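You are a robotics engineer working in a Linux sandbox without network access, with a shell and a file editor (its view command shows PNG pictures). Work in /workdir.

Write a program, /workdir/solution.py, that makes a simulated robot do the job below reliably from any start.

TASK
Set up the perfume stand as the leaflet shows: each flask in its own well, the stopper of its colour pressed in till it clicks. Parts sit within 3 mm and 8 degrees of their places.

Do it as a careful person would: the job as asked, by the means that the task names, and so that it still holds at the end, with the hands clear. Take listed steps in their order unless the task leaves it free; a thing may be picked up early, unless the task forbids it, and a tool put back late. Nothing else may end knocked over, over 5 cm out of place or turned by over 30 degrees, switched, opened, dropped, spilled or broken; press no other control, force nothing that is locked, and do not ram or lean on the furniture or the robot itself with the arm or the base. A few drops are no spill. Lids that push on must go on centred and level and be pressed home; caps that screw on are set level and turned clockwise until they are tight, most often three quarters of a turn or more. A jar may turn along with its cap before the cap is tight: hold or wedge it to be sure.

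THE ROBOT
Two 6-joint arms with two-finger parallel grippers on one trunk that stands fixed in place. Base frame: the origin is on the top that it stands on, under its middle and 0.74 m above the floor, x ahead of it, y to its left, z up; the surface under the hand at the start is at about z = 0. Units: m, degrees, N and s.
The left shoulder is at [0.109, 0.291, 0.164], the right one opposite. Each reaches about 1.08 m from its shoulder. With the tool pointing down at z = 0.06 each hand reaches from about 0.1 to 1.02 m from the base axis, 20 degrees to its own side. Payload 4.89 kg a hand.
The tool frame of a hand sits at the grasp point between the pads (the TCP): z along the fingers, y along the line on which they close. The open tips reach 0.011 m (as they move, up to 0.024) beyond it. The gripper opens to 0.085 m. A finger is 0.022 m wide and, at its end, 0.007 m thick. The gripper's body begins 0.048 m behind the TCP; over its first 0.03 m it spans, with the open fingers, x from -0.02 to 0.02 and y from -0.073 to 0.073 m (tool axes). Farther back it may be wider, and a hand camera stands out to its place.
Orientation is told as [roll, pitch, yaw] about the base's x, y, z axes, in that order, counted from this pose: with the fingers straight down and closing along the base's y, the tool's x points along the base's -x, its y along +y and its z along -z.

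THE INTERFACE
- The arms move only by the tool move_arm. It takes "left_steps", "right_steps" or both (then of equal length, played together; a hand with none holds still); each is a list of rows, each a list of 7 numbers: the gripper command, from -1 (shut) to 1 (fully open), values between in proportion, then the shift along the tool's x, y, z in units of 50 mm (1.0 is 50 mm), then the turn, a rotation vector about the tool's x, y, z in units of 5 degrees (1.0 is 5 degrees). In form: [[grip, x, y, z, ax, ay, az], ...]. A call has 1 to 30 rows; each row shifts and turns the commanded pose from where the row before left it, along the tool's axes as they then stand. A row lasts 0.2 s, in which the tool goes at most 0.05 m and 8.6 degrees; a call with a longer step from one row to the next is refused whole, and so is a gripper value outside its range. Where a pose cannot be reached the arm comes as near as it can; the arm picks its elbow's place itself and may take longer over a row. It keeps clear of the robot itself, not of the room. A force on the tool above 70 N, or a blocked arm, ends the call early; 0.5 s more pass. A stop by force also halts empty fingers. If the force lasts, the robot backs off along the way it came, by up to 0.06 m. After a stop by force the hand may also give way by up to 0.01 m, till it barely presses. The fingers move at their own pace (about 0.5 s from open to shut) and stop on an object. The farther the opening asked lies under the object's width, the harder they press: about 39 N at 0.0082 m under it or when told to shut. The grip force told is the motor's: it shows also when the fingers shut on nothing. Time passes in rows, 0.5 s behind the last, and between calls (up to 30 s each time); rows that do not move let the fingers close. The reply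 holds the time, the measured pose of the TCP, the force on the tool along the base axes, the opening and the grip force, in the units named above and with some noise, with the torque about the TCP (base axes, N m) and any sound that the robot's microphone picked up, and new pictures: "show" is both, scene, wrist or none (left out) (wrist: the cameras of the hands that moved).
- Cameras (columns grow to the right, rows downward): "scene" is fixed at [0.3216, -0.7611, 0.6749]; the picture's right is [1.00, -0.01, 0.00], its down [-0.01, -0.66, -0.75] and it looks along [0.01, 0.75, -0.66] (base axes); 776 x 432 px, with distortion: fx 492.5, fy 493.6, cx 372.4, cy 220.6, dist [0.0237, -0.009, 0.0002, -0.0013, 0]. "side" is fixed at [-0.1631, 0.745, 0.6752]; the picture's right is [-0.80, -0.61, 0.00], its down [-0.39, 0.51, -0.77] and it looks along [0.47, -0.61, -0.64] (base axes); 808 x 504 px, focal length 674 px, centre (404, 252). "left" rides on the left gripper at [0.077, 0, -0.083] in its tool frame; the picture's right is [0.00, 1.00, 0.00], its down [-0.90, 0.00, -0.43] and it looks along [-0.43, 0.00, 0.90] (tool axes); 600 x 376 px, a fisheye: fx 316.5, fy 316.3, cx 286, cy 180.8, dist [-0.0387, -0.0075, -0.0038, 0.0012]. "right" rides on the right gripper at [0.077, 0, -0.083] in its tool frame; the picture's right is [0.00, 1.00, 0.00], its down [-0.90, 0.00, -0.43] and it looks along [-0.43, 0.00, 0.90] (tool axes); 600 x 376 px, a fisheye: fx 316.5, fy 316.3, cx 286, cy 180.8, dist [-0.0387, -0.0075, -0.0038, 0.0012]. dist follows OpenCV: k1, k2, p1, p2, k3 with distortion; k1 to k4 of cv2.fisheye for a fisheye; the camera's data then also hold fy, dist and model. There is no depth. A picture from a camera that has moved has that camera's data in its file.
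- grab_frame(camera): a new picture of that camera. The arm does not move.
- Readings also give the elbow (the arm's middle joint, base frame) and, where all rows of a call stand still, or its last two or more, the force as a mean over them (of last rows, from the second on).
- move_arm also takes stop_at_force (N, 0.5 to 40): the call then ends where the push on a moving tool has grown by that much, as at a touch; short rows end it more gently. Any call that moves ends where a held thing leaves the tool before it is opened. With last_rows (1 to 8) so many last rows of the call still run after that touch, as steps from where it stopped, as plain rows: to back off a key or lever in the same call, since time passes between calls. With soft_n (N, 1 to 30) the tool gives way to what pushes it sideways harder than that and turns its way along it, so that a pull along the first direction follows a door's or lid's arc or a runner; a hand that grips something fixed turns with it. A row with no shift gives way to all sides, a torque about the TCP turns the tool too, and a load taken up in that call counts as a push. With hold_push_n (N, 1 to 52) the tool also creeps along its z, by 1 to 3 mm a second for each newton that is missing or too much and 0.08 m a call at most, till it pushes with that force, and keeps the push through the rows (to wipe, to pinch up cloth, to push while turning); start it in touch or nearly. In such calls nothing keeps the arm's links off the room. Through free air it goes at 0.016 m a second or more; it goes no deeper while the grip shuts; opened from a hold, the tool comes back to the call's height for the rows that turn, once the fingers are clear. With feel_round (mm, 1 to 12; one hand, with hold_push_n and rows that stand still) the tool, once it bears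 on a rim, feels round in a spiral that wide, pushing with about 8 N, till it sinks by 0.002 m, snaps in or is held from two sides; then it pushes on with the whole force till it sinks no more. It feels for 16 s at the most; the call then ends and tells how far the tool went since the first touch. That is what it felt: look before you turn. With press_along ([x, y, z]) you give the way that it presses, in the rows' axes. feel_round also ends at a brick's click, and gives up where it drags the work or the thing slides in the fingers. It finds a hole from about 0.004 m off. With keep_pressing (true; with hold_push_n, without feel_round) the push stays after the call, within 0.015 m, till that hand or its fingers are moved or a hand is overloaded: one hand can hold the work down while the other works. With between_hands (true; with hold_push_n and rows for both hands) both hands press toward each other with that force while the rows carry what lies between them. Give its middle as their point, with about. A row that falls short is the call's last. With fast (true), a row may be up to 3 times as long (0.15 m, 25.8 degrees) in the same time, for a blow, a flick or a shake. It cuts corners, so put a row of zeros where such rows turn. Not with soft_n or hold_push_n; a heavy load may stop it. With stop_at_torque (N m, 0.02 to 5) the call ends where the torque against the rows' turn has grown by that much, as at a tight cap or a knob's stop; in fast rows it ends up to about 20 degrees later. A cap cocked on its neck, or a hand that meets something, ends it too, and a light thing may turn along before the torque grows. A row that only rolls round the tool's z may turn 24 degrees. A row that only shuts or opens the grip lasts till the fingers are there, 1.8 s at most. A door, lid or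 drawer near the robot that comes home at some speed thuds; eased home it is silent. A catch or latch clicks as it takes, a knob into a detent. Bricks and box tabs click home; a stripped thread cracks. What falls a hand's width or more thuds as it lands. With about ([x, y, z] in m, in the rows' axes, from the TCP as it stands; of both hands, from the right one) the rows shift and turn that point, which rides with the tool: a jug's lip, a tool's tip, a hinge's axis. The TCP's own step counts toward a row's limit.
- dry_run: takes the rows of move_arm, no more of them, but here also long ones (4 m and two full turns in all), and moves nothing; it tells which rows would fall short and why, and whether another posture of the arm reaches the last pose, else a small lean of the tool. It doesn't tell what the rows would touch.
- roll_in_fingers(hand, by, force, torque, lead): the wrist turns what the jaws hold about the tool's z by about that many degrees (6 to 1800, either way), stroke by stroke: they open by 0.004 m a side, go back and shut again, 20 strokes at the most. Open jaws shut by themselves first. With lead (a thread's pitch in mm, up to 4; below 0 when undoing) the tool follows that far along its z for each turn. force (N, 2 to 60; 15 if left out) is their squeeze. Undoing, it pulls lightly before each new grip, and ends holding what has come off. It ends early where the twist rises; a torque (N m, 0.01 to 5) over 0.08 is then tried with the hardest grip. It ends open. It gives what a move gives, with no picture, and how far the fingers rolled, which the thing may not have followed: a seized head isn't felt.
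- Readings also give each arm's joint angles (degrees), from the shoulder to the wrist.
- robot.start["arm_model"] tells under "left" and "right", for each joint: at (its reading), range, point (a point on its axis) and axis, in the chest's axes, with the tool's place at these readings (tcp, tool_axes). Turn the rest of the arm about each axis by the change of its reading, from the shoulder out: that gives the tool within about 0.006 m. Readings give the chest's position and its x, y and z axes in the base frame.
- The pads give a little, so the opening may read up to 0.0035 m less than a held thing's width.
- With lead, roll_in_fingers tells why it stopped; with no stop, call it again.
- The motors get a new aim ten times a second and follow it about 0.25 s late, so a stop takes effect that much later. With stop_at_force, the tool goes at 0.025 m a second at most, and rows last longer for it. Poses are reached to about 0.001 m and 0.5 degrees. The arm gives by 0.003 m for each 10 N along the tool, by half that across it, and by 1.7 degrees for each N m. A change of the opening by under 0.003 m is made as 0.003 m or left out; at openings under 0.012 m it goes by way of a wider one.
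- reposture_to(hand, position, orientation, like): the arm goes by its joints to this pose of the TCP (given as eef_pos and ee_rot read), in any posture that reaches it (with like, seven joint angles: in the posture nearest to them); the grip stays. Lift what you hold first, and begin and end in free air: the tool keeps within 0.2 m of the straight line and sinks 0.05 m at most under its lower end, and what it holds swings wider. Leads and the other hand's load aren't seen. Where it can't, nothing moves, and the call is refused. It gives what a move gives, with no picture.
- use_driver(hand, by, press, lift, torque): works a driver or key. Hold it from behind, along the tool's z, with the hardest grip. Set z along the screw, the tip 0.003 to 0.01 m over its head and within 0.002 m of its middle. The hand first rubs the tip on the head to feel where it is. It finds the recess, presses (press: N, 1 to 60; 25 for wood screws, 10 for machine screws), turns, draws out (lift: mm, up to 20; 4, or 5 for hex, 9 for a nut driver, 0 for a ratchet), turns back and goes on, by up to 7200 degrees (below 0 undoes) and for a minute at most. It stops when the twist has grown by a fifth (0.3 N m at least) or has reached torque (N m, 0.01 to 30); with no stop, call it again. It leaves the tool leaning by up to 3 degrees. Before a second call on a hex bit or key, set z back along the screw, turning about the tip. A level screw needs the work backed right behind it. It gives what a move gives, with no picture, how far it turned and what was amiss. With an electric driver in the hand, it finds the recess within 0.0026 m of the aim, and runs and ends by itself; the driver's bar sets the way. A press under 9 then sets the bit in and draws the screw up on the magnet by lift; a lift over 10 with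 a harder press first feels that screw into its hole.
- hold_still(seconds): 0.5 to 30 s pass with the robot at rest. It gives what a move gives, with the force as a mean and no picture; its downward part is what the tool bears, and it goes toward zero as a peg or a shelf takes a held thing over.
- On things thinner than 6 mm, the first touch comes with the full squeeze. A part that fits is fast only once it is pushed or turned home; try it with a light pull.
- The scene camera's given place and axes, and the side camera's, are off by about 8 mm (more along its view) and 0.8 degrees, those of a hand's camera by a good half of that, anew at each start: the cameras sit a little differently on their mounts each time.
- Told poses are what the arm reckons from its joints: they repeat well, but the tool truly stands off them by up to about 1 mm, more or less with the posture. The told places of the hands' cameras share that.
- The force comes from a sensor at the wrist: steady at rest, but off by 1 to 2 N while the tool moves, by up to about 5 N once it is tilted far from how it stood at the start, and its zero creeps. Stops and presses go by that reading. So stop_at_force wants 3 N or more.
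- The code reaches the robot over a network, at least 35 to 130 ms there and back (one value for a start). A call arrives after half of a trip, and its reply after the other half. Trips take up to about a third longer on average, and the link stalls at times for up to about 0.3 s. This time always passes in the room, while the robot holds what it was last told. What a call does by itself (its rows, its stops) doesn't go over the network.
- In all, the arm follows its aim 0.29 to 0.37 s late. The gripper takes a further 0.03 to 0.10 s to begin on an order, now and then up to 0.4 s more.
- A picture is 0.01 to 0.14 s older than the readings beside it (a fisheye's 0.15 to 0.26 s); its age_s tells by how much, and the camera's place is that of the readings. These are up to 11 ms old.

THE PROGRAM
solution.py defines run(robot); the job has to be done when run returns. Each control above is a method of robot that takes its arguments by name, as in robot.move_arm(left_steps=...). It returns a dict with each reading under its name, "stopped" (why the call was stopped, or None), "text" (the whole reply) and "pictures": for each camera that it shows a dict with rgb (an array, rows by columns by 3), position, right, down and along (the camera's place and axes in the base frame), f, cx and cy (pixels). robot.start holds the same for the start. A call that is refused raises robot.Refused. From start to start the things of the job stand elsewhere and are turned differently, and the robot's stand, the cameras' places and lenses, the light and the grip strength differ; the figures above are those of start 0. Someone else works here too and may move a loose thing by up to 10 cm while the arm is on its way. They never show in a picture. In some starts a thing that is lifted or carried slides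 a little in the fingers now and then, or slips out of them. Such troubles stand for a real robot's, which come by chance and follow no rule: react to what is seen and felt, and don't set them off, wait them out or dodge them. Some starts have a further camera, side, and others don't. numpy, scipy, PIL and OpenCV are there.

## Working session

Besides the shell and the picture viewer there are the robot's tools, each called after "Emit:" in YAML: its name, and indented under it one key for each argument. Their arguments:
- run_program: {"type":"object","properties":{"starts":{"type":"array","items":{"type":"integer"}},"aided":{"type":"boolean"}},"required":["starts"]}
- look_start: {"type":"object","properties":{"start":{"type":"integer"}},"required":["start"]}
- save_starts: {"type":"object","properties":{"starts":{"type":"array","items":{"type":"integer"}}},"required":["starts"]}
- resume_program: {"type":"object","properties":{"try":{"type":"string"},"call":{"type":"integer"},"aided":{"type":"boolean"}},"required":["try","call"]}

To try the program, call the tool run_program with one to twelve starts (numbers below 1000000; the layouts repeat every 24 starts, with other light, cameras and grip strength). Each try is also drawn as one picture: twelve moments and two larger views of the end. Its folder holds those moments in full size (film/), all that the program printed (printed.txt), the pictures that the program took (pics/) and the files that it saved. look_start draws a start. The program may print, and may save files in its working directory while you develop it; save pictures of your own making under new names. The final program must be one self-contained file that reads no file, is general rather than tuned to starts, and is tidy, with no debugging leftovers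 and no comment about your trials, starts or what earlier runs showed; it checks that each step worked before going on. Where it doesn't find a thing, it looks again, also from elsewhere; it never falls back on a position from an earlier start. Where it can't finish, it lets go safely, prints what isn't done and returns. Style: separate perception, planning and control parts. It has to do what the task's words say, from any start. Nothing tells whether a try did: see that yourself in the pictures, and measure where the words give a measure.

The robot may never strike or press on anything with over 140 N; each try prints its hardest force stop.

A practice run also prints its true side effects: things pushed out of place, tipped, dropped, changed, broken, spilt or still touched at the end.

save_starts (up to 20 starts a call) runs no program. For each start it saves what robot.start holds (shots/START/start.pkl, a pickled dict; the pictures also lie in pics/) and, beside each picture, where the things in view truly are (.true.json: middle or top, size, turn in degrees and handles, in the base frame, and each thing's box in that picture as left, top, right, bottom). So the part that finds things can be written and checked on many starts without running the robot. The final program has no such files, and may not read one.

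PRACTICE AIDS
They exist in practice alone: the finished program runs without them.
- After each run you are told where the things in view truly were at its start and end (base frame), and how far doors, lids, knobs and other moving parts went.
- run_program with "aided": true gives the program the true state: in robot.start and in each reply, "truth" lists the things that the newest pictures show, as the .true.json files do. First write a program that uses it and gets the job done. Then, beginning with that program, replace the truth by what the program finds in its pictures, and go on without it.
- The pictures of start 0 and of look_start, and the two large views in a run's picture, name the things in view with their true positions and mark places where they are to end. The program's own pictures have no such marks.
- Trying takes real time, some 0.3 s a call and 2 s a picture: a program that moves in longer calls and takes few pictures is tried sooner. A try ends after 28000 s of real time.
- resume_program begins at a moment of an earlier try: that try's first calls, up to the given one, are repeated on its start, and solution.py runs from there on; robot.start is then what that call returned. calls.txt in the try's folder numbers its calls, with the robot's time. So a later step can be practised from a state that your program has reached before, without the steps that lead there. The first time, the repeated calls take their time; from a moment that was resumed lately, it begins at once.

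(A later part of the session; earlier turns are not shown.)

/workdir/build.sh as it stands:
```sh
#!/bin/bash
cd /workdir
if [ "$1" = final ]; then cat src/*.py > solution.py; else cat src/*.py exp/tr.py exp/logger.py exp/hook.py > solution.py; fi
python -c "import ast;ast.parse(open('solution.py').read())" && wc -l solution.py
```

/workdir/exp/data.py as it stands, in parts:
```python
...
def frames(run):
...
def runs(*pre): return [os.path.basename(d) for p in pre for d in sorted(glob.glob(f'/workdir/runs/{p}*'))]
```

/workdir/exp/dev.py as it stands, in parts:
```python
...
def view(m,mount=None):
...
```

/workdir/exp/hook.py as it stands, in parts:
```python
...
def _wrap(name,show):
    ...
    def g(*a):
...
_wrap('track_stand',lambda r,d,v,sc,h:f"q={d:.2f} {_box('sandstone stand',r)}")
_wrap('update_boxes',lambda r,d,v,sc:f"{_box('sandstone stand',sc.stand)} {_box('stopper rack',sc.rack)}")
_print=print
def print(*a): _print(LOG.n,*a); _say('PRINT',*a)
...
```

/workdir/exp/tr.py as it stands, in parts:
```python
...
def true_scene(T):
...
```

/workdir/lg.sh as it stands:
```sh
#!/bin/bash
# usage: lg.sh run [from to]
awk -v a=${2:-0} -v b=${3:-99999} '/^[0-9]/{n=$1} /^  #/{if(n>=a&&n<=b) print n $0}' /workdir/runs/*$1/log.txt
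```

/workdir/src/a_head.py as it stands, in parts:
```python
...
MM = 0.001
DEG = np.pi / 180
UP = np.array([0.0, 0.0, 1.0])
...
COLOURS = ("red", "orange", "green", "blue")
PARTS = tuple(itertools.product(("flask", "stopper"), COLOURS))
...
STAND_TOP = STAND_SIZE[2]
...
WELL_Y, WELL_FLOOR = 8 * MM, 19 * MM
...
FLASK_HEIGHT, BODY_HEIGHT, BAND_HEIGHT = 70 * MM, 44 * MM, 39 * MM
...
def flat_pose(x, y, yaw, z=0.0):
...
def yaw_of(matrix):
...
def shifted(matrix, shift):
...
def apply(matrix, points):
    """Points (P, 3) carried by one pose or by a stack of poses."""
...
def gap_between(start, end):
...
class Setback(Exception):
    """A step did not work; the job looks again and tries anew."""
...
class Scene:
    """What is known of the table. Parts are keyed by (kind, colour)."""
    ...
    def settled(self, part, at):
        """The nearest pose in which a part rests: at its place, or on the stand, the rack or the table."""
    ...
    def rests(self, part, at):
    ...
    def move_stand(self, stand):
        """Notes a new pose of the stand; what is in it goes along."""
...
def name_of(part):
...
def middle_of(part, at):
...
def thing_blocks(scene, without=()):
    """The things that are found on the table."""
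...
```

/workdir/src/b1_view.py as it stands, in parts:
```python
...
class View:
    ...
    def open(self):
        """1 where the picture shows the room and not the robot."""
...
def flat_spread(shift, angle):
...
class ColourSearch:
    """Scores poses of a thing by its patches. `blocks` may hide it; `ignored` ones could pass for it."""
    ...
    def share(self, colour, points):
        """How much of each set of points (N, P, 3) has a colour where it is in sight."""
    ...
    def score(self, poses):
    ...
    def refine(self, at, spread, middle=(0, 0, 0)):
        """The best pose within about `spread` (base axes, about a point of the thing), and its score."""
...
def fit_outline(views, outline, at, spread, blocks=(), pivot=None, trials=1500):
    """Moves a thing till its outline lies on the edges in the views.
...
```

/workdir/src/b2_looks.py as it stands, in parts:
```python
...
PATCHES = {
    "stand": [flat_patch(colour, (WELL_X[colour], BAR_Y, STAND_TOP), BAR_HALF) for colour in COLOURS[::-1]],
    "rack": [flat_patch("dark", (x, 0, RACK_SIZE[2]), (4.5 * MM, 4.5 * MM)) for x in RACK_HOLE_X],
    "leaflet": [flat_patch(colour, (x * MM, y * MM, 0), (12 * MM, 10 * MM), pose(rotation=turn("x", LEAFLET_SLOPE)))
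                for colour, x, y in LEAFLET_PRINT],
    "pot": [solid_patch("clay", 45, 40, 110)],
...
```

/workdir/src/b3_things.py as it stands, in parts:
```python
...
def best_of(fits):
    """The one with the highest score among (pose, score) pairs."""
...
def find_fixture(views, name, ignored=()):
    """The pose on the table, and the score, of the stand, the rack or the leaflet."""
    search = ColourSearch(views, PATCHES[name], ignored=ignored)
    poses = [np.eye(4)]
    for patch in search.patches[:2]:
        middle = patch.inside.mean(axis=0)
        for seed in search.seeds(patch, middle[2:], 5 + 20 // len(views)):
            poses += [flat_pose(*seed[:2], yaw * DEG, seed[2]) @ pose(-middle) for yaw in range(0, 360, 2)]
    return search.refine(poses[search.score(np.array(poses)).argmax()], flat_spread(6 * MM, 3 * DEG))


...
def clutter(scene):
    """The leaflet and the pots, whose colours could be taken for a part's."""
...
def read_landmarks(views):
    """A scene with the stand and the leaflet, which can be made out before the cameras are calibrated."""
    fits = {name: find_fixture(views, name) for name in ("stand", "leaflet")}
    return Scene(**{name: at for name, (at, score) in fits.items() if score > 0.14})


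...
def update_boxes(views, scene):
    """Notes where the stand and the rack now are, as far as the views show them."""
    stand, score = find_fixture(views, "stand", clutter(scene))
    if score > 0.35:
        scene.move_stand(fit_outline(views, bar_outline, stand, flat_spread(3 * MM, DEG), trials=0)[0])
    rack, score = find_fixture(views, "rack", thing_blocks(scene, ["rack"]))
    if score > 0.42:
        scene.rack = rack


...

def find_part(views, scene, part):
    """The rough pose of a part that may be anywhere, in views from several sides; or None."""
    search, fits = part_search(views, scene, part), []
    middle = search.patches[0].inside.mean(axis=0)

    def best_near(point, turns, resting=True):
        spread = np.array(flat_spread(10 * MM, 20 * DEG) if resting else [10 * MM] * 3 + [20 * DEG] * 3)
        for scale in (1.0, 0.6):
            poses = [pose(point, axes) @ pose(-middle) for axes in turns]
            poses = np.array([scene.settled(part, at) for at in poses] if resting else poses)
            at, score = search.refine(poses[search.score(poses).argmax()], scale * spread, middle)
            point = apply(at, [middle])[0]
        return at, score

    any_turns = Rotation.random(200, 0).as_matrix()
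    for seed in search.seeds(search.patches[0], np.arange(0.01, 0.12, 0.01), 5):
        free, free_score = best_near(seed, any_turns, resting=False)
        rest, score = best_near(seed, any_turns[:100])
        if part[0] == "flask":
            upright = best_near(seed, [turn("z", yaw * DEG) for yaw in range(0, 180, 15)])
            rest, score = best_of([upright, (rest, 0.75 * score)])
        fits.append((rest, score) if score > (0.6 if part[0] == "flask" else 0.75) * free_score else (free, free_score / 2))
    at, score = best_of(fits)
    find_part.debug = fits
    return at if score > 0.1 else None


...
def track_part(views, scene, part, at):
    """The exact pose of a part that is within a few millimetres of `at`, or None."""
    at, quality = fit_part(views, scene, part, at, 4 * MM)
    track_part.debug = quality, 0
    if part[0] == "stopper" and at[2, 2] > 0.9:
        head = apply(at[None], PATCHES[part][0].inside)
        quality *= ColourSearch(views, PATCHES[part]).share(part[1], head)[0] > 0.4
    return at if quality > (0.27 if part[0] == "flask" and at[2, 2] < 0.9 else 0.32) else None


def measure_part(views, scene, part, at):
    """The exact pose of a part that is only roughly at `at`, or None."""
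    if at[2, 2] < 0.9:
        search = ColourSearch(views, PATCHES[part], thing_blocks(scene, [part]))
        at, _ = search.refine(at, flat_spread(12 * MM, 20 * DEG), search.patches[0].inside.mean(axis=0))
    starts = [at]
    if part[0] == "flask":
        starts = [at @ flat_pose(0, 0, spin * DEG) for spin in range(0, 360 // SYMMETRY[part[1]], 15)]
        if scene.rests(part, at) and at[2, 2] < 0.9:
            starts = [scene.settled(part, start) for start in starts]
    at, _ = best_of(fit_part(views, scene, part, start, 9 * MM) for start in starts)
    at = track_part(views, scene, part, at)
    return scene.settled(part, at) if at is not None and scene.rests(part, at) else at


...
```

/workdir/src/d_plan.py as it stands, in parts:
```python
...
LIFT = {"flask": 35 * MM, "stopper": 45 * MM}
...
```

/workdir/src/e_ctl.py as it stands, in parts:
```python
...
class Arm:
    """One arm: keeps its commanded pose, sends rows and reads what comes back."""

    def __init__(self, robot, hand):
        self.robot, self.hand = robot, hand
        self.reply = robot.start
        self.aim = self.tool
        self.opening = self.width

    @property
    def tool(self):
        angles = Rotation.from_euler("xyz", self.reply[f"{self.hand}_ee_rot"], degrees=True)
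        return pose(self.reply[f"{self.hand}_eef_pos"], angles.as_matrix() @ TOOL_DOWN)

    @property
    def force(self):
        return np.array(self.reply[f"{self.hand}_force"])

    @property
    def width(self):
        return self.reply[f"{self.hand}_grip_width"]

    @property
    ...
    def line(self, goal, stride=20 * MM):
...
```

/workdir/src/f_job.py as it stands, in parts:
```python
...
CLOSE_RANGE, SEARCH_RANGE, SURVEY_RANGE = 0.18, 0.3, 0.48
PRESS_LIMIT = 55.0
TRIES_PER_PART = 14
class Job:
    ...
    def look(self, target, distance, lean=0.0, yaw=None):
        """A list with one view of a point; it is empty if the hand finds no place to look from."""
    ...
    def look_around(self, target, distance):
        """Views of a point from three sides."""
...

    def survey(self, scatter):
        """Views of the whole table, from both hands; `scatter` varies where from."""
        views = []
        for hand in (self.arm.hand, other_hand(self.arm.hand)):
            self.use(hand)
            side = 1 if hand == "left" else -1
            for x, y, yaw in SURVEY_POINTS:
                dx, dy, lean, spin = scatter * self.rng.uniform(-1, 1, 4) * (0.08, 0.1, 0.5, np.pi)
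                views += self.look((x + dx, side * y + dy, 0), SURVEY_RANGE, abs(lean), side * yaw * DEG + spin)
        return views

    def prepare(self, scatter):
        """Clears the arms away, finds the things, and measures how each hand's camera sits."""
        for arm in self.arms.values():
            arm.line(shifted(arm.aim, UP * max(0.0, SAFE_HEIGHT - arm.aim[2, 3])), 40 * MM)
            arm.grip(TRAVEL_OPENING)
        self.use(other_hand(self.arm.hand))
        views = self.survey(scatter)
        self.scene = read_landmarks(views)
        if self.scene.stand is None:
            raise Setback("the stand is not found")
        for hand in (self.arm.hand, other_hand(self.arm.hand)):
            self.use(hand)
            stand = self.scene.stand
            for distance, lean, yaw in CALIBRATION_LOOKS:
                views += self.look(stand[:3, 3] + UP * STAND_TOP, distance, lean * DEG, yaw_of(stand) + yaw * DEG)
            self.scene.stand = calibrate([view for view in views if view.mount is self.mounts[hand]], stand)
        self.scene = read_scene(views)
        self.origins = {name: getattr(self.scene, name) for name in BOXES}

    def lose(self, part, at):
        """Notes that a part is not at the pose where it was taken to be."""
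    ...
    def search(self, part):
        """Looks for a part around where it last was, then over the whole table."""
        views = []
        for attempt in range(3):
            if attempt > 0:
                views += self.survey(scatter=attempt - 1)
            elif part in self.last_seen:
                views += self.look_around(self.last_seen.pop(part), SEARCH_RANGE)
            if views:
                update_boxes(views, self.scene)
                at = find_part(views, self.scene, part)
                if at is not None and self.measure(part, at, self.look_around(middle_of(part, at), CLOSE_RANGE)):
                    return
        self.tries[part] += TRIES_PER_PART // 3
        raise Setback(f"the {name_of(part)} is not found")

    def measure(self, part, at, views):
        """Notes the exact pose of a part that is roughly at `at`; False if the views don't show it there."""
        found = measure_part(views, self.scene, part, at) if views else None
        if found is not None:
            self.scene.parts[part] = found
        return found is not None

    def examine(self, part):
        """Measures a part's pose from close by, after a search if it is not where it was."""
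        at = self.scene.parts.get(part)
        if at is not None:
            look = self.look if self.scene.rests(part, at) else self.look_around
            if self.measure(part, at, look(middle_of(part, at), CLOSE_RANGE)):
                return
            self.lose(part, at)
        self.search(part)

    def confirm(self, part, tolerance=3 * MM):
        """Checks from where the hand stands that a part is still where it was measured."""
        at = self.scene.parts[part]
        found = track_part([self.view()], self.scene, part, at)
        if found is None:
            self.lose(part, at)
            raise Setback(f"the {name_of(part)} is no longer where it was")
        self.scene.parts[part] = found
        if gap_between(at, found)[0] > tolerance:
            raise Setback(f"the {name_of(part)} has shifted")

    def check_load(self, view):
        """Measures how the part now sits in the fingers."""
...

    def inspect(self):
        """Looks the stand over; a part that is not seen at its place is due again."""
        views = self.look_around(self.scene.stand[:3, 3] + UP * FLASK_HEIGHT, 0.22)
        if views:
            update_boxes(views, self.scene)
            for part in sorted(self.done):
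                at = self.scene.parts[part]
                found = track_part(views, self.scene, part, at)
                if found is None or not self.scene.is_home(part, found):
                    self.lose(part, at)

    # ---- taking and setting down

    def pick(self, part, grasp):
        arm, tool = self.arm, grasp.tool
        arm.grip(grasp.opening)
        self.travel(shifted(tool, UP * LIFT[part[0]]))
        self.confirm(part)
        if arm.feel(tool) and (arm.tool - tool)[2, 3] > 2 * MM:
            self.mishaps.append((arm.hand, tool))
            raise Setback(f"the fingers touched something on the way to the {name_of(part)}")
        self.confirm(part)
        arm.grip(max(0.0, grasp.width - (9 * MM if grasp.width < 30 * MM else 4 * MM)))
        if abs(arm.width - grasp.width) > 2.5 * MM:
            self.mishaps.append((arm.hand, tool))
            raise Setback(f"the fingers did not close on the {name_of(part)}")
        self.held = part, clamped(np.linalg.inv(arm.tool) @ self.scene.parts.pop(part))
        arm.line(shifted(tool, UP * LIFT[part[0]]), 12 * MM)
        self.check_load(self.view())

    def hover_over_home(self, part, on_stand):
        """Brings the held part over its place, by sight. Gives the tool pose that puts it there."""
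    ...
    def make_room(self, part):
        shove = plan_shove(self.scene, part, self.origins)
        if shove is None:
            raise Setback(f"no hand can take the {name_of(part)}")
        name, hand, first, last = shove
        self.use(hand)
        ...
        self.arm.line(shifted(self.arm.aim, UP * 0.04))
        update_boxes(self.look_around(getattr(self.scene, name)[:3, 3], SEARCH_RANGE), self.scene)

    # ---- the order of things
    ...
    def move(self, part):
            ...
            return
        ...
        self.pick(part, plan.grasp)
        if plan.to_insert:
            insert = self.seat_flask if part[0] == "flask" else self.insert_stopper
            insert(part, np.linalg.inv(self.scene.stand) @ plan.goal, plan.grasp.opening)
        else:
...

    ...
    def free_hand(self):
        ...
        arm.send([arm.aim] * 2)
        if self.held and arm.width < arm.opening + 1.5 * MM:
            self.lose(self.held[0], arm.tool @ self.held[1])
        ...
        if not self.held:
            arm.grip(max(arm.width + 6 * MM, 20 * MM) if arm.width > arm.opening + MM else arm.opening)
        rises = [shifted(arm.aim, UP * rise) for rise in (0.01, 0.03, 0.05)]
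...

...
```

```bash
cd /workdir && export OMP_NUM_THREADS=1 && python - <<'E'
p='/workdir/src/b3_things.py'; s=open(p).read()
def rep(a,b):
    global s
    assert a in s,a
    s=s.replace(a,b)
rep('''    return search.refine(poses[search.score(np.array(poses)).argmax()], flat_spread(6 * MM, 3 * DEG))
''','''    at, _ = search.refine(poses[search.score(np.array(poses)).argmax()], flat_spread(12 * MM, 3 * DEG))
    return search.refine(at, flat_spread(4 * MM, 1.5 * DEG))
''')
rep('''    stand, score = find_fixture(views, "stand", clutter(scene))
    if score > 0.35:
        scene.move_stand(fit_outline(views, bar_outline, stand, flat_spread(3 * MM, DEG), trials=0)[0])
''','''    def fit_bars(at):
        loaded = replace(scene, parts=dict(scene.parts))
        loaded.move_stand(at)
        return fit_outline(views, bar_outline, at, flat_spread(6 * MM, 1.5 * DEG), thing_blocks(loaded, ["stand"]))

    stand, quality = best_of(map(fit_bars, (scene.stand, find_fixture(views, "stand", clutter(scene))[0])))
    update_boxes.debug = quality
    if quality > 0.35:
        scene.move_stand(stand)
''')
rep('''    scene = read_landmarks(views)
    update_boxes(views, scene)
    if scene.stand is None:
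        raise Setback("the stand is not found")
''','''    scene = read_landmarks(views)
    update_boxes(views, scene)
''')
rep('''    return Scene(**{name: at for name, (at, score) in fits.items() if score > 0.14})
''','''    scene = Scene(**{name: at for name, (at, score) in fits.items() if score > 0.14})
    if scene.stand is None:
        raise Setback("the stand is not found")
    return scene
''')
rep('''def find_part(views, scene, part):''','''def head_shows(views, part, at):
    """Whether the views show a stopper's colour where its head would be."""
    head = apply(at[None], PATCHES[part][0].inside)
    head_shows.debug = ColourSearch(views, PATCHES[part]).share(part[1], head)[0]
    return ColourSearch(views, PATCHES[part]).share(part[1], head)[0] > 0.4


def find_part(views, scene, part):''')
rep('''        head = apply(at[None], PATCHES[part][0].inside)
        quality *= ColourSearch(views, PATCHES[part]).share(part[1], head)[0] > 0.4
''','''        quality *= head_shows(views, part, at)
''')
rep('''        if scene.rests(part, at) and at[2, 2] < 0.9:
            starts = [scene.settled(part, start) for start in starts]
''','''        if scene.rests(part, at):
            starts = [scene.settled(part, shifted(start, UP * (level - start[2, 3])))
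                      for start in starts for level in (WELL_FLOOR, STAND_TOP)]
''')
open(p,'w').write(s)

p='/workdir/src/f_job.py'; s=open(p).read()
rep("PRESS_LIMIT = 55.0","PRESS_LIMIT = 45.0")
old=s[s.index('            if views:\n                update_boxes(views, self.scene)\n                at = find_part'):s.index('    def confirm')]
rep(old,'''            if views:
                update_boxes(views, self.scene)
                home = self.scene.home(part)
                guesses = [home] * int(part[0] == "stopper" and head_shows(views, part, home))
                guesses.append(find_part(views, self.scene, part))
                if any(self.measure(part, at, all_round=True) for at in guesses if at is not None):
                    return
        self.tries[part] += TRIES_PER_PART // 3
        raise Setback(f"the {name_of(part)} is not found")

    def measure(self, part, at, all_round=False):
        """Notes the exact pose of a part that is roughly at `at`; False if it is not seen there.

        One view from above does for a part at rest, unless it lies and `all_round` is asked for.
        """
        standing_flask = part[0] == "flask" and at[2, 2] > 0.9
        from_above = self.scene.rests(part, at) and (standing_flask or not all_round)
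        views = (self.look if from_above else self.look_around)(middle_of(part, at), CLOSE_RANGE)
        found = measure_part(views, self.scene, part, at) if views else None
        if found is not None:
            self.scene.parts[part] = found
        return found is not None

    def examine(self, part):
        """Measures a part's pose from close by, after a search if it is not where it was."""
        at = self.scene.parts[part]
        if not self.measure(part, at):
            self.lose(part, at)
            self.search(part)

''')
old=s[s.index('    def inspect'):s.index('    # ---- taking')]
rep(old,'''    def inspect(self):
        """Looks the finished stand over; a stopper that is not at its place is due again, with its flask."""
        stand = self.scene.stand
        views = [view for yaw in (90, -90) for view in
                 self.look(stand[:3, 3] + UP * FLASK_HEIGHT, 0.22, 30 * DEG, yaw_of(stand) + yaw * DEG)]
        if views:
            update_boxes(views, self.scene)
            for colour in COLOURS:
                stopper, flask = ("stopper", colour), ("flask", colour)
                if not head_shows(views, stopper, self.scene.home(stopper)):
                    self.lose(stopper, self.scene.home(stopper))
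                    self.done.discard(flask)

''')
rep('''        arm.line(shifted(tool, UP * LIFT[part[0]]), 12 * MM)
        self.check_load(self.view())
''','''        arm.line(shifted(tool, UP * LIFT[part[0]]), 12 * MM)
        if not arm.holds_something:
            raise Setback(f"the {name_of(part)} has slipped out")
''')
rep('''        if plan.to_insert:
''','''        if plan.to_insert:
            self.check_load(self.view())
''')
rep("if self.held and arm.width < arm.opening + 1.5 * MM:","if self.held and not arm.holds_something:")
rep("if arm.width > arm.opening + MM else arm.opening","if arm.holds_something else arm.opening")
open(p,'w').write(s)
p='/workdir/src/e_ctl.py'; s=open(p).read()
rep('''    @property
    def heard''','''    @property
    def holds_something(self):
        return self.width > self.opening + 1.5 * MM

    @property
    def heard''')
open(p,'w').write(s)
p='/workdir/exp/hook.py'; s=open(p).read()
rep('''lambda r,d,v,sc:f"{_box''','''lambda r,d,v,sc:f"q={d:.2f} {_box''')
rep("_print=print","_wrap('head_shows',lambda r,d,v,p,at:f'{name_of(p)} v={len(v)} {d:.2f}')\n_print=print")
open(p,'w').write(s)
E
cat > exp/p_box.py <<'E'
exec(open('/workdir/exp/dev.py').read())
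def groups(r):
    M=frames(r); G=[]
    for m in M:
        if m['kind'].startswith('look<look_around') and ('inspect' in m['kind'] or 'search' in m['kind']):
            if G and len(G[-1])<3: G[-1].append(m)
            else: G.append([m])
    return [[m for m in M if 'prepare' in m['kind']]]+G[:14]
def one(g):
    V=[view(m) for m in g]; T=true_scene(g[-1]['T']); sc=true_scene(g[-1]['T']); sc.move_stand(sc.stand@flat_pose(0.03,0.04,0.2)); sc.rack=shifted(sc.rack,(0.05,0,0)); t=time.time()
    update_boxes(V,sc)
    return f"{g[-1]['id']} {len(g)} q={update_boxes.debug:.2f} stand {gap_between(sc.stand,T.stand)[0]*1000:.1f} rack {np.linalg.norm((sc.rack-T.rack)[:3,3])*1000:.1f} {time.time()-t:.1f}s heads "+' '.join(f"{(head_shows(V,p,T.home(p)),head_shows.debug)[1]:.2f}" for p in PARTS[4:])
import multiprocessing as mp
for o in mp.Pool(2).imap(one,[g for r in runs('014') for g in groups(r)]): print(o)
E
python exp/p_box.py
```

```text
40:85 18 q=0.76 stand 0.6 rack 0.6 4.2s heads 0.03 0.02 0.01 0.00
40:346 3 q=0.38 stand 0.9 rack 0.2 0.7s heads 0.00 0.05 0.00 0.74
40:356 3 q=0.05 stand 50.0 rack 50.0 0.6s heads 0.00 0.00 0.00 0.66
40:458 3 q=0.75 stand 0.4 rack 1.5 0.8s heads 0.85 0.85 0.90 0.87
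41:82 18 q=0.64 stand 0.7 rack 0.2 4.3s heads 0.02 0.00 0.03 0.00
41:438 3 q=0.75 stand 1.3 rack 1.6 0.8s heads 0.83 0.83 0.87 0.74
41:449 3 q=0.73 stand 1.2 rack 2.3 0.8s heads 0.83 0.73 0.80 0.79
41:460 3 q=0.75 stand 1.6 rack 50.0 0.8s heads 0.87 0.83 0.80 0.73
41:513 3 q=0.79 stand 0.7 rack 50.0 0.7s heads 0.89 0.87 0.84 0.74
41:567 3 q=0.71 stand 1.4 rack 50.0 0.7s heads 0.87 0.81 0.74 0.74
41:578 3 q=0.75 stand 1.2 rack 50.0 0.7s heads 0.64 0.74 0.83 0.89
41:590 3 q=0.76 stand 1.0 rack 50.0 0.8s heads 0.73 0.71 0.88 0.89
41:619 3 q=0.76 stand 1.2 rack 50.0 0.8s heads 0.72 0.77 0.84 0.90
41:631 3 q=0.74 stand 1.3 rack 50.0 0.7s heads 0.00 0.56 0.84 0.90
41:679 3 q=0.77 stand 1.1 rack 50.0 0.8s heads 0.76 0.82 0.81 0.85
41:693 3 q=0.75 stand 1.3 rack 50.0 0.8s heads 0.67 0.82 0.88 0.89
41:703 3 q=0.76 stand 1.1 rack 50.0 0.8s heads 0.72 0.72 0.88 0.89
41:757 3 q=0.78 stand 0.3 rack 50.0 0.8s heads 0.72 0.76 0.82 0.90
41:781 3 q=0.76 stand 0.4 rack 50.0 0.7s heads 0.73 0.84 0.89 0.90
42:82 18 q=0.76 stand 0.2 rack 0.4 4.1s heads 0.02 0.00 0.00 0.00
42:449 3 q=0.79 stand 0.6 rack 1.1 0.8s heads 0.84 0.85 0.89 0.85
42:461 3 q=0.75 stand 0.6 rack 50.0 0.7s heads 0.88 0.88 0.89 0.85
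42:472 3 q=0.79 stand 0.6 rack 50.0 0.7s heads 0.87 0.82 0.74 0.65
42:526 3 q=0.67 stand 0.4 rack 50.0 0.6s heads 0.84 0.72 0.74 0.00
42:583 3 q=0.79 stand 0.3 rack 50.0 0.7s heads 0.87 0.78 0.59 0.00
42:641 3 q=0.50 stand 1.4 rack 50.0 0.8s heads 0.71 0.76 0.84 0.82
42:696 3 q=0.76 stand 0.5 rack 50.0 0.6s heads 0.51 0.84 0.50 0.00
42:708 3 q=0.79 stand 0.6 rack 0.7 0.8s heads 0.57 0.85 0.90 0.75
42:721 3 q=0.80 stand 0.3 rack 50.0 0.7s heads 0.56 0.83 0.79 0.74
42:775 3 q=0.68 stand 0.5 rack 50.0 0.7s heads 0.54 0.81 0.84 0.74
42:831 3 q=0.81 stand 0.3 rack 50.0 0.7s heads 0.56 0.87 0.86 0.78
42:844 3 q=0.76 stand 0.3 rack 50.0 0.8s heads 0.38 0.86 0.89 0.89
42:856 3 q=0.78 stand 0.5 rack 50.0 0.8s heads 0.39 0.82 0.88 0.88
42:868 3 q=0.79 stand 0.7 rack 0.4 0.8s heads 0.73 0.74 0.88 0.89
43:78 18 q=0.78 stand 0.9 rack 0.7 4.1s heads 0.00 0.03 0.01 0.00
43:326 3 q=0.02 stand 50.0 rack 0.5 0.6s heads 0.00 0.00 0.00 0.00
43:339 3 q=0.04 stand 50.0 rack 50.0 0.7s heads 0.00 0.00 0.00 0.00
43:448 3 q=0.78 stand 0.9 rack 50.0 0.8s heads 0.78 0.81 0.88 0.85
```

```bash
cd /workdir && python - <<'E'
p='/workdir/src/f_job.py'; s=open(p).read()
def rep(a,b):
    global s
    assert a in s,a
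    s=s.replace(a,b)
rep('''    def survey(self, scatter):''','''    def look_over(self, name, distance, lean):
        """Views of the stand or the rack from its two long sides; notes where the two now are."""
        at = getattr(self.scene, name)
        views = [view for yaw in (90, -90) for view in
                 self.look(at[:3, 3] + UP * FLASK_HEIGHT, distance, lean, yaw_of(at) + yaw * DEG)]
        if not views:
            raise Setback(f"the {name} cannot be looked at")
        update_boxes(views, self.scene)
        return views

    def survey(self, scatter):''')
old=s[s.index('        stand = self.scene.stand\n        views = [view for yaw in (90, -90)'):s.index('    # ---- taking')]
rep(old,'''        views = self.look_over("stand", 0.22, 30 * DEG)
        for colour in COLOURS:
            stopper = "stopper", colour
            if not head_shows(views, stopper, self.scene.home(stopper)):
                self.lose(stopper, self.scene.home(stopper))
                self.done.discard(("flask", colour))

''')
rep('''        update_boxes(self.look_around(getattr(self.scene, name)[:3, 3], SEARCH_RANGE), self.scene)
''','''        self.look_over(name, 0.22, 15 * DEG)
''')
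rep('''        if self.scene.stand is None:
            raise Setback("the stand is not found")
''','')
open(p,'w').write(s)
E
./build.sh
```

```text
1941 solution.py
```

Emit:
run_program:
  starts: [44,45,46,47,48,49,50,51]
  aided: true

```text
start 44: the program ran to its end; ended at 666 s after 440 calls; force stops 0; side effects: none; picture: runs/015_start44/film.png
truly, at the start (base frame, m): sandstone stand middle [0.229, -0.025, 0.018], turned 88.0 degrees; red flask middle [0.298, 0.341, 0.035], turned 179.0 degrees; orange flask middle [0.196, 0.325, 0.035], turned -41.0 degrees; green flask middle [0.312, 0.213, 0.035], turned 39.0 degrees; blue flask middle [0.34, 0.275, 0.035], turned 26.0 degrees; red stopper middle [0.136, -0.064, 0.01], turned -41.0 degrees; orange stopper middle [0.378, -0.217, 0.01], turned 162.0 degrees; green stopper middle [0.305, -0.202, 0.01], turned 1.0 degrees; blue stopper middle [0.348, -0.28, 0.01], turned 118.0 degrees; leaflet middle [0.551, 0.055, 0.133], turned -93.0 degrees; clay pot middle [0.61, 0.49, 0.046], turned -90.0 degrees; clay pot middle [0.59, -0.55, 0.046], turned -90.0 degrees
truly, at the end (base frame, m): sandstone stand middle [0.229, -0.025, 0.018], turned 88.0 degrees; red flask middle [0.217, -0.129, 0.054], turned 100.0 degrees; orange flask middle [0.22, -0.059, 0.054], turned -93.0 degrees; green flask middle [0.223, 0.011, 0.054], turned 26.0 degrees; blue flask middle [0.226, 0.08, 0.054], turned -92.0 degrees; red stopper middle [0.217, -0.129, 0.09], turned -67.0 degrees; orange stopper middle [0.22, -0.059, 0.09], turned -11.0 degrees; green stopper middle [0.223, 0.011, 0.09], turned -17.0 degrees; blue stopper middle [0.226, 0.08, 0.09], turned -24.0 degrees
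440 The perfume stand is set up.

start 45: the program ran to its end; ended at 768 s after 487 calls; force stops 0; side effects: none; picture: runs/015_start45/film.png
truly, at the start (base frame, m): sandstone stand middle [0.334, -0.053, 0.018], turned -103.0 degrees; red flask middle [0.279, 0.358, 0.035], turned -179.0 degrees; orange flask middle [0.21, 0.322, 0.035], turned -96.0 degrees; green flask middle [0.323, 0.238, 0.035], turned -13.0 degrees; blue flask middle [0.171, 0.128, 0.035], turned 25.0 degrees; red stopper middle [0.23, -0.382, 0.01], turned 116.0 degrees; orange stopper middle [0.164, -0.066, 0.01], turned -47.0 degrees; green stopper middle [0.198, -0.319, 0.01], turned -149.0 degrees; blue stopper middle [0.398, -0.256, 0.01], turned 108.0 degrees; leaflet middle [0.575, 0.085, 0.133], turned -84.0 degrees; clay pot middle [0.66, 0.49, 0.046], turned -90.0 degrees; clay pot middle [0.64, -0.55, 0.046], turned -90.0 degrees; stopper rack middle [0.3, -0.33, 0.02], turned -90.0 degrees
truly, at the end (base frame, m): sandstone stand middle [0.334, -0.053, 0.018], turned -103.0 degrees; red flask middle [0.365, 0.048, 0.054], turned 163.0 degrees; orange flask middle [0.35, -0.02, 0.054], turned -103.0 degrees; green flask middle [0.334, -0.089, 0.054], turned -43.0 degrees; blue flask middle [0.318, -0.156, 0.054], turned 77.0 degrees; red stopper middle [0.365, 0.048, 0.09], turned -128.0 degrees; orange stopper middle [0.35, -0.02, 0.09], turned 110.0 degrees; green stopper middle [0.334, -0.089, 0.09], turned 179.0 degrees; blue stopper middle [0.318, -0.156, 0.09], turned -55.0 degrees
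406 Setback: the right arm stopped in row 8 (right hand): the held thing left the tool.
487 The perfume stand is set up.

start 46: the program ran to its end; ended at 869 s after 594 calls; force stops 0; side effects: none; picture: runs/015_start46/film.png
truly, at the start (base frame, m): sandstone stand middle [0.209, -0.132, 0.018], turned 25.0 degrees; red flask middle [0.323, 0.051, 0.035], turned 141.0 degrees; orange flask middle [0.081, 0.203, 0.035], turned -7.0 degrees; green flask middle [0.343, 0.174, 0.035], turned -16.0 degrees; blue flask middle [0.54, 0.11, 0.035], turned -90.0 degrees; red stopper middle [0.226, -0.527, 0.01], turned 81.0 degrees; orange stopper middle [0.391, -0.523, 0.01], turned 77.0 degrees; green stopper middle [0.351, -0.283, 0.01], turned 36.0 degrees; blue stopper middle [0.223, -0.473, 0.01], turned -57.0 degrees; leaflet middle [0.563, -0.21, 0.133], turned -92.0 degrees; brass pillar middle [0.28, -1.141, 0.051], turned -90.0 degrees; brass pillar middle [0.28, -1.187, 0.051], turned -90.0 degrees; clay pot middle [0.66, -0.93, 0.046], turned -90.0 degrees; brass pillar middle [0.28, -1.233, 0.051], turned -90.0 degrees; pillar rack middle [0.28, -1.21, 0.013], turned -90.0 degrees
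truly, at the end (base frame, m): sandstone stand middle [0.209, -0.132, 0.018], turned 25.0 degrees; red flask middle [0.11, -0.17, 0.054], turned 96.0 degrees; orange flask middle [0.173, -0.139, 0.054], turned -65.0 degrees; green flask middle [0.237, -0.111, 0.054], turned -35.0 degrees; blue flask middle [0.3, -0.081, 0.054], turned -155.0 degrees; red stopper middle [0.11, -0.17, 0.09], turned -27.0 degrees; orange stopper middle [0.173, -0.139, 0.09], turned 91.0 degrees; green stopper middle [0.237, -0.111, 0.09], turned -17.0 degrees; blue stopper middle [0.166, -0.538, 0.01], turned -179.0 degrees
366 Setback: no hand can take the blue stopper.
411 Setback: the right arm stopped in row 12 (right hand): the held thing left the tool.
489 Setback: no hand can take the blue stopper.
498 Setback: no hand can take the blue stopper.
505 Setback: no hand can take the blue stopper.
514 Setback: no hand can take the blue stopper.
523 Setback: no hand can take the blue stopper.
531 Setback: no hand can take the blue stopper.
538 Setback: no hand can take the blue stopper.
546 Setback: no hand can take the blue stopper.
553 Setback: no hand can take the blue stopper.
561 Setback: no hand can take the blue stopper.
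570 Setback: no hand can take the blue stopper.
578 Setback: no hand can take the blue stopper.
587 Setback: no hand can take the blue stopper.
594 Not done: blue stopper.

start 47: the program ran to its end; ended at 737 s after 436 calls; force stops 0; side effects: none; picture: runs/015_start47/film.png
truly, at the start (base frame, m): sandstone stand middle [0.293, -0.017, 0.018], turned -77.0 degrees; red flask middle [0.401, 0.34, 0.035], turned 143.0 degrees; orange flask middle [0.098, 0.273, 0.035], turned -124.0 degrees; green flask middle [0.329, 0.21, 0.035], turned 59.0 degrees; blue flask middle [0.062, 0.089, 0.035], turned 18.0 degrees; red stopper middle [0.417, -0.325, 0.01], turned 147.0 degrees; orange stopper middle [0.215, -0.222, 0.01], turned 23.0 degrees; green stopper middle [0.482, -0.329, 0.01], turned -1.0 degrees; blue stopper middle [0.306, -0.207, 0.01], turned 8.0 degrees; leaflet middle [0.535, 0.005, 0.133], turned -99.0 degrees; clay pot middle [0.64, -0.55, 0.046], turned -90.0 degrees; stopper rack middle [0.369, -0.365, 0.02], turned -78.0 degrees; clay pot middle [0.66, 0.49, 0.046], turned -90.0 degrees
truly, at the end (base frame, m): sandstone stand middle [0.293, -0.018, 0.018], turned -77.0 degrees; red flask middle [0.277, 0.087, 0.054], turned 109.0 degrees; orange flask middle [0.293, 0.018, 0.054], turned -167.0 degrees; green flask middle [0.308, -0.05, 0.054], turned 44.0 degrees; blue flask middle [0.324, -0.118, 0.054], turned 103.0 degrees; red stopper middle [0.277, 0.087, 0.09], turned -165.0 degrees; orange stopper middle [0.293, 0.018, 0.09], turned 27.0 degrees; green stopper middle [0.308, -0.05, 0.09], turned 24.0 degrees; blue stopper middle [0.324, -0.118, 0.09], turned 110.0 degrees
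140 Setback: the left arm fell short.
436 The perfume stand is set up.

start 48: the program ran to its end; ended at 758 s after 488 calls; force stops 0; side effects: none; picture: runs/015_start48/film.png
truly, at the start (base frame, m): sandstone stand middle [0.15, 0.177, 0.018], turned -12.0 degrees; red flask middle [0.246, 0.369, 0.035], turned 27.0 degrees; orange flask middle [0.375, -0.016, 0.035], turned -93.0 degrees; green flask middle [0.19, 0.46, 0.035], turned -76.0 degrees; blue flask middle [0.302, 0.313, 0.035], turned -178.0 degrees; red stopper middle [0.294, -0.092, 0.01], turned 135.0 degrees; orange stopper middle [0.329, 0.055, 0.01], turned -42.0 degrees; green stopper middle [0.214, -0.374, 0.01], turned -36.0 degrees; blue stopper middle [0.425, -0.095, 0.01], turned 15.0 degrees; leaflet middle [0.558, 0.027, 0.133], turned -91.0 degrees; clay pot middle [0.61, 0.59, 0.046], turned -90.0 degrees
truly, at the end (base frame, m): sandstone stand middle [0.15, 0.177, 0.018], turned -12.0 degrees; red flask middle [0.049, 0.206, 0.054], turned 42.0 degrees; orange flask middle [0.117, 0.192, 0.054], turned -102.0 degrees; green flask middle [0.186, 0.177, 0.054], turned -71.0 degrees; blue flask middle [0.255, 0.163, 0.054], turned 168.0 degrees; red stopper middle [0.049, 0.206, 0.09], turned -149.0 degrees; orange stopper middle [0.117, 0.192, 0.09], turned -91.0 degrees; green stopper middle [0.186, 0.177, 0.09], turned -133.0 degrees; blue stopper middle [0.255, 0.163, 0.09], turned -95.0 degrees
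219 Setback: the blue stopper is no longer where it was.
488 The perfume stand is set up.

start 49: the program ran to its end; ended at 758 s after 509 calls; force stops 0; side effects: none; picture: runs/015_start49/film.png
truly, at the start (base frame, m): sandstone stand middle [0.332, 0.007, 0.018], turned -92.0 degrees; red flask middle [0.261, 0.236, 0.035], turned 110.0 degrees; orange flask middle [0.172, 0.025, 0.035], turned 33.0 degrees; green flask middle [0.226, 0.108, 0.035], turned -76.0 degrees; blue flask middle [0.082, 0.111, 0.035], turned 144.0 degrees; red stopper middle [0.233, -0.407, 0.01], turned 123.0 degrees; orange stopper middle [0.435, -0.138, 0.01], turned 23.0 degrees; green stopper middle [0.245, -0.147, 0.01], turned 103.0 degrees; blue stopper middle [0.411, -0.03, 0.01], turned -42.0 degrees; leaflet middle [0.59, -0.009, 0.133], turned -88.0 degrees; clay pot middle [0.66, 0.49, 0.046], turned -90.0 degrees; clay pot middle [0.64, -0.55, 0.046], turned -90.0 degrees; stopper rack middle [0.3, -0.33, 0.02], turned -90.0 degrees
truly, at the end (base frame, m): sandstone stand middle [0.332, 0.007, 0.018], turned -92.0 degrees; red flask middle [0.344, 0.112, 0.054], turned 82.0 degrees; orange flask middle [0.341, 0.042, 0.054], turned 88.0 degrees; green flask middle [0.339, -0.028, 0.054], turned -93.0 degrees; blue flask middle [0.336, -0.098, 0.054], turned 88.0 degrees; red stopper middle [0.344, 0.112, 0.09], turned -153.0 degrees; orange stopper middle [0.341, 0.042, 0.09], turned 55.0 degrees; green stopper middle [0.339, -0.028, 0.09], turned 157.0 degrees; blue stopper middle [0.336, -0.098, 0.09], turned -41.0 degrees
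169 Setback: the left arm fell short.
332 Setback: the blue stopper is no longer where it was.
509 The perfume stand is set up.

start 50: the program ran to its end; ended at 646 s after 414 calls; force stops 0; side effects: none; picture: runs/015_start50/film.png
truly, at the start (base frame, m): sandstone stand middle [0.322, -0.002, 0.018], turned -69.0 degrees; red flask middle [0.433, 0.35, 0.035], turned 170.0 degrees; orange flask middle [0.14, 0.294, 0.035], turned -38.0 degrees; green flask middle [0.168, 0.122, 0.035], turned -116.0 degrees; blue flask middle [0.127, 0.241, 0.035], turned -7.0 degrees; red stopper middle [0.248, -0.208, 0.01], turned -75.0 degrees; orange stopper middle [0.349, -0.481, 0.01], turned -144.0 degrees; green stopper middle [0.38, -0.348, 0.01], turned -106.0 degrees; blue stopper middle [0.39, -0.259, 0.01], turned 70.0 degrees; leaflet middle [0.595, 0.051, 0.133], turned -83.0 degrees; clay pot middle [0.64, -0.55, 0.046], turned -90.0 degrees; stopper rack middle [0.3, -0.33, 0.02], turned -90.0 degrees
truly, at the end (base frame, m): sandstone stand middle [0.322, -0.002, 0.018], turned -69.0 degrees; red flask middle [0.291, 0.099, 0.054], turned 131.0 degrees; orange flask middle [0.316, 0.034, 0.054], turned -69.0 degrees; green flask middle [0.342, -0.032, 0.054], turned -129.0 degrees; blue flask middle [0.367, -0.097, 0.054], turned -69.0 degrees; red stopper middle [0.291, 0.099, 0.09], turned -158.0 degrees; orange stopper middle [0.316, 0.034, 0.09], turned -53.0 degrees; green stopper middle [0.342, -0.032, 0.09], turned -57.0 degrees; blue stopper middle [0.367, -0.097, 0.09], turned -87.0 degrees
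414 The perfume stand is set up.

start 51: the program ran to its end; ended at 704 s after 443 calls; force stops 0; side effects: none; picture: runs/015_start51/film.png
truly, at the start (base frame, m): sandstone stand middle [0.306, 0.108, 0.018], turned -91.0 degrees; red flask middle [0.259, 0.451, 0.035], turned -4.0 degrees; orange flask middle [0.416, 0.154, 0.035], turned -124.0 degrees; green flask middle [0.211, 0.302, 0.035], turned -39.0 degrees; blue flask middle [0.141, 0.082, 0.035], turned -58.0 degrees; red stopper middle [0.444, 0.039, 0.01], turned 60.0 degrees; orange stopper middle [0.206, -0.329, 0.01], turned -120.0 degrees; green stopper middle [0.314, -0.184, 0.01], turned 171.0 degrees; blue stopper middle [0.262, -0.179, 0.009], turned -47.0 degrees; clay pot middle [0.64, -0.45, 0.046], turned -90.0 degrees; leaflet middle [0.582, 0.104, 0.133], turned -88.0 degrees
truly, at the end (base frame, m): sandstone stand middle [0.306, 0.108, 0.018], turned -91.0 degrees; red flask middle [0.316, 0.213, 0.054], turned -20.0 degrees; orange flask middle [0.314, 0.142, 0.054], turned -91.0 degrees; green flask middle [0.313, 0.073, 0.054], turned -31.0 degrees; blue flask middle [0.312, 0.002, 0.054], turned -91.0 degrees; red stopper middle [0.316, 0.213, 0.09], turned -151.0 degrees; orange stopper middle [0.314, 0.142, 0.09], turned -139.0 degrees; green stopper middle [0.313, 0.073, 0.09], turned -161.0 degrees; blue stopper middle [0.312, 0.002, 0.09], turned -123.0 degrees
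443 The perfume stand is set up.
```

```bash
cd /workdir; ./lg.sh 015_start46 0 490 | grep -E "blue stopper|PRINT|update_b" | cut -c1-170; grep -E "^(40[0-9]|41[0-5]) " runs/015_start46/log.txt | cut -c1-220; grep -E "^(13[6-9]|14[0-1]) " runs/015_start47/log.txt | cut -c1-220;  grep -E "^(16[5-9]|170) " runs/015_start49/log.txt | cut -c1-220
```

```text
78  # update_boxes q=0.76 [0.208, -0.133] err [-1.4, -0.5] -0.2 [0.32, -0.446] err [-3.0, 0.3] 0.4
78  # find_part blue stopper [0.32, 0.14, -0.0, -0.0, 0.15] [0.22, -0.471, 0.009] tilt 90 err [-2.7, 1.7, -0.5] dtilt -0
343  # track_part blue stopper v=1 q=[0. 0.] None true [0.166, -0.538, 0.01] tilt 90
354  # update_boxes q=0.60 [0.208, -0.132] err [-0.8, 0.1] -0.5 [0.322, -0.447] err [-1.5, -0.9] 0.2
354  # head_shows blue stopper v=3 0.00
354  # find_part blue stopper [0.54, 0.57, 0.17, 0.14, 0.1] [0.165, -0.538, 0.009] tilt 90 err [-1.2, -0.1, -0.5] dtilt -0
366  # track_part blue stopper v=3 q=[0.67 0.  ] [0.166, -0.537, 0.01] tilt 91 err [-0.1, 0.6, 0.4] dtilt 1
366  # PRINT Setback: no hand can take the blue stopper.
411  # PRINT Setback: the right arm stopped in row 12 (right hand): the held thing left the tool.
428  # update_boxes q=0.72 [0.208, -0.132] err [-1.4, -0.5] -0.3 [0.32, -0.446] err [-2.9, -0.2] 0.2
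489  # track_part blue stopper v=1 q=[0.69 0.  ] [0.166, -0.537, 0.009] tilt 90 err [0.2, 1.0, -0.5] dtilt -0
489  # PRINT Setback: no hand can take the blue stopper.
400 t=620.4 r n=1  [0.3564, -0.2476, 0.072] [0.0, 45.0, -74.0] F=[-1.9, -0.4, -0.3] w=0.031   | picture<view<confirm<pick<move<advance<attempt<work<attempt
401 PIC right ('stopper', 'orange') picture<view<confirm<pick<move<advance<attempt<work<attempt
402 t=623.6 r n=12 {'stop_at_force': 5.0} [0.3563, -0.2476, 0.0264] [0.0, 45.0, -74.0] F=[-1.8, -0.5, -0.5] w=0.031   | feel<pick<move<advance<attempt<work<attempt
403 t=624.5 r n=1  [0.3564, -0.2476, 0.0264] [0.0, 45.0, -74.0] F=[-1.9, -0.4, -0.5] w=0.031   | picture<view<confirm<pick<move<advance<attempt<work<attempt
404 PIC right ('stopper', 'orange') picture<view<confirm<pick<move<advance<attempt<work<attempt
405 t=625.9 r n=1  [0.3565, -0.2476, 0.0264] [0.0, 45.0, -73.5] F=[-2.0, -0.6, -0.4] w=0.0187   | grip<pick<move<advance<attempt<work<attempt
406 t=626.8 r n=1  [0.3564, -0.2476, 0.0264] [0.0, 45.0, -73.5] F=[-1.8, -0.5, -0.5] w=0.0187   | grip<pick<move<advance<attempt<work<attempt
407 t=628.5 r n=5  [0.3561, -0.2476, 0.0712] [0.0, 45.0, -73.5] F=[-1.9, -0.5, -0.6] w=0.0187   | _reach<follow<line<pick<move<advance<attempt<work<attempt
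408 t=629.3 r n=1  [0.3572, -0.2473, 0.071] [0.0, 45.0, -74.0] F=[-1.8, -0.4, -0.9] w=0.0187   | _reach<follow<line<pick<move<advance<attempt<work<attempt
409 t=630.2 r n=1  [0.3571, -0.2473, 0.071] [0.0, 45.0, -74.0] F=[-1.8, -0.4, -0.9] w=0.0187   | picture<view<move<advance<attempt<work<attempt
410 PIC right ('stopper', 'orange') picture<view<move<advance<attempt<work<attempt
411 t=633.1 r n=22  [0.2344, -0.1793, 0.1404] [-33.5, -7.7, -71.7] F=[-1.6, 0.3, 1.1] w=0.0097  stopped in row 12 (right hand): the held thing left the tool; the commanded pose is now the measured one | _reach<follow<tra
412 t=634.2 r n=2  [0.2343, -0.1794, 0.1403] [-33.6, -7.7, -71.7] F=[-1.7, 0.1, 1.0] w=0.0097   | free_hand<attempt<recover<work<attempt
413 t=635.1 r n=1  [0.2343, -0.1794, 0.1403] [-33.6, -7.7, -71.7] F=[-1.7, 0.1, 1.1] w=0.0097   | grip<free_hand<attempt<recover<work<attempt
414 t=637.0 r n=6  [0.2344, -0.1796, 0.1906] [-33.5, -7.7, -71.7] F=[-1.6, 0.4, 1.2] w=0.0097   | _reach<follow<line<free_hand<attempt<recover<work<attempt
415 t=638.4 r n=1  [0.2344, -0.1796, 0.1905] [-33.5, -7.7, -71.7] F=[-1.4, 0.7, 1.3] w=0.0335   | grip<free_hand<attempt<recover<work<attempt
136 t=235.3 l n=1  [0.3234, -0.1181, 0.1291] [-0.2, 0.0, -17.0] F=[-0.3, -0.3, -0.3] w=0.0187   | _reach<follow<line<hover_over_home<seat_flask<move<advance<attempt<work<attempt
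137 t=237.8 l n=14 {'stop_at_force': 5.0} [0.3233, -0.1181, 0.1083] [-0.2, 0.0, -16.5] F=[0.2, 0.5, -1.1] w=0.0187  stopped in row 9 (left hand): the force on the tool changed by as much as was asked; the commanded pose 
138 t=256.2 l n=3 {'hold_push_n': 8, 'feel_round': 4} [0.3214, -0.116, 0.0945] [-1.4, -1.4, -16.5] F=[7.6, -5.2, 7.7] w=0.0187   | seat_flask<move<advance<attempt<work<attempt
139 t=257.8 l n=1  [0.3213, -0.1161, 0.0944] [-1.4, -1.4, -16.5] F=[0.8, -0.5, 0.2] w=0.0333   | grip<release<seat_flask<move<advance<attempt<work<attempt
140 t=259.4 l n=4  [0.3187, -0.1142, 0.1248] [-0.9, -0.6, -16.5] F=[0.4, 0.2, 0.0] w=0.0333   | _reach<follow<line<release<seat_flask<move<advance<attempt<work<attempt
141 t=260.6 l n=2  [0.3188, -0.1142, 0.1247] [-0.9, -0.6, -16.5] F=[0.3, 0.2, -0.1] w=0.0333   | free_hand<attempt<recover<work<attempt
165 t=265.1 l n=1  [0.3363, -0.0977, 0.1298] [-0.2, 0.0, -122.8] F=[0.1, 0.0, -1.4] w=0.0187   | _reach<follow<line<hover_over_home<seat_flask<move<advance<attempt<work<attempt
166 t=267.7 l n=14 {'stop_at_force': 5.0} [0.3368, -0.0981, 0.1097] [-0.2, 0.1, -122.8] F=[0.5, -0.5, -1.1] w=0.0187  stopped in row 10 (left hand): the force on the tool changed by as much as was asked; the commanded po
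167 t=285.9 l n=3 {'hold_push_n': 8, 'feel_round': 4} [0.3335, -0.0983, 0.0939] [0.5, -0.1, -121.8] F=[3.0, -2.1, 8.9] w=0.0187   | seat_flask<move<advance<attempt<work<attempt
168 t=287.3 l n=1  [0.3335, -0.0984, 0.0939] [0.5, -0.1, -121.8] F=[0.5, 0.1, -0.6] w=0.0332   | grip<release<seat_flask<move<advance<attempt<work<attempt
169 t=288.8 l n=4  [0.3323, -0.0969, 0.124] [-0.2, 0.1, -121.8] F=[0.4, 0.4, -0.7] w=0.0332   | _reach<follow<line<release<seat_flask<move<advance<attempt<work<attempt
170 t=289.8 l n=2  [0.3323, -0.097, 0.1244] [-0.2, 0.1, -121.8] F=[0.5, 0.1, -0.7] w=0.0332   | free_hand<attempt<recover<work<attempt
```

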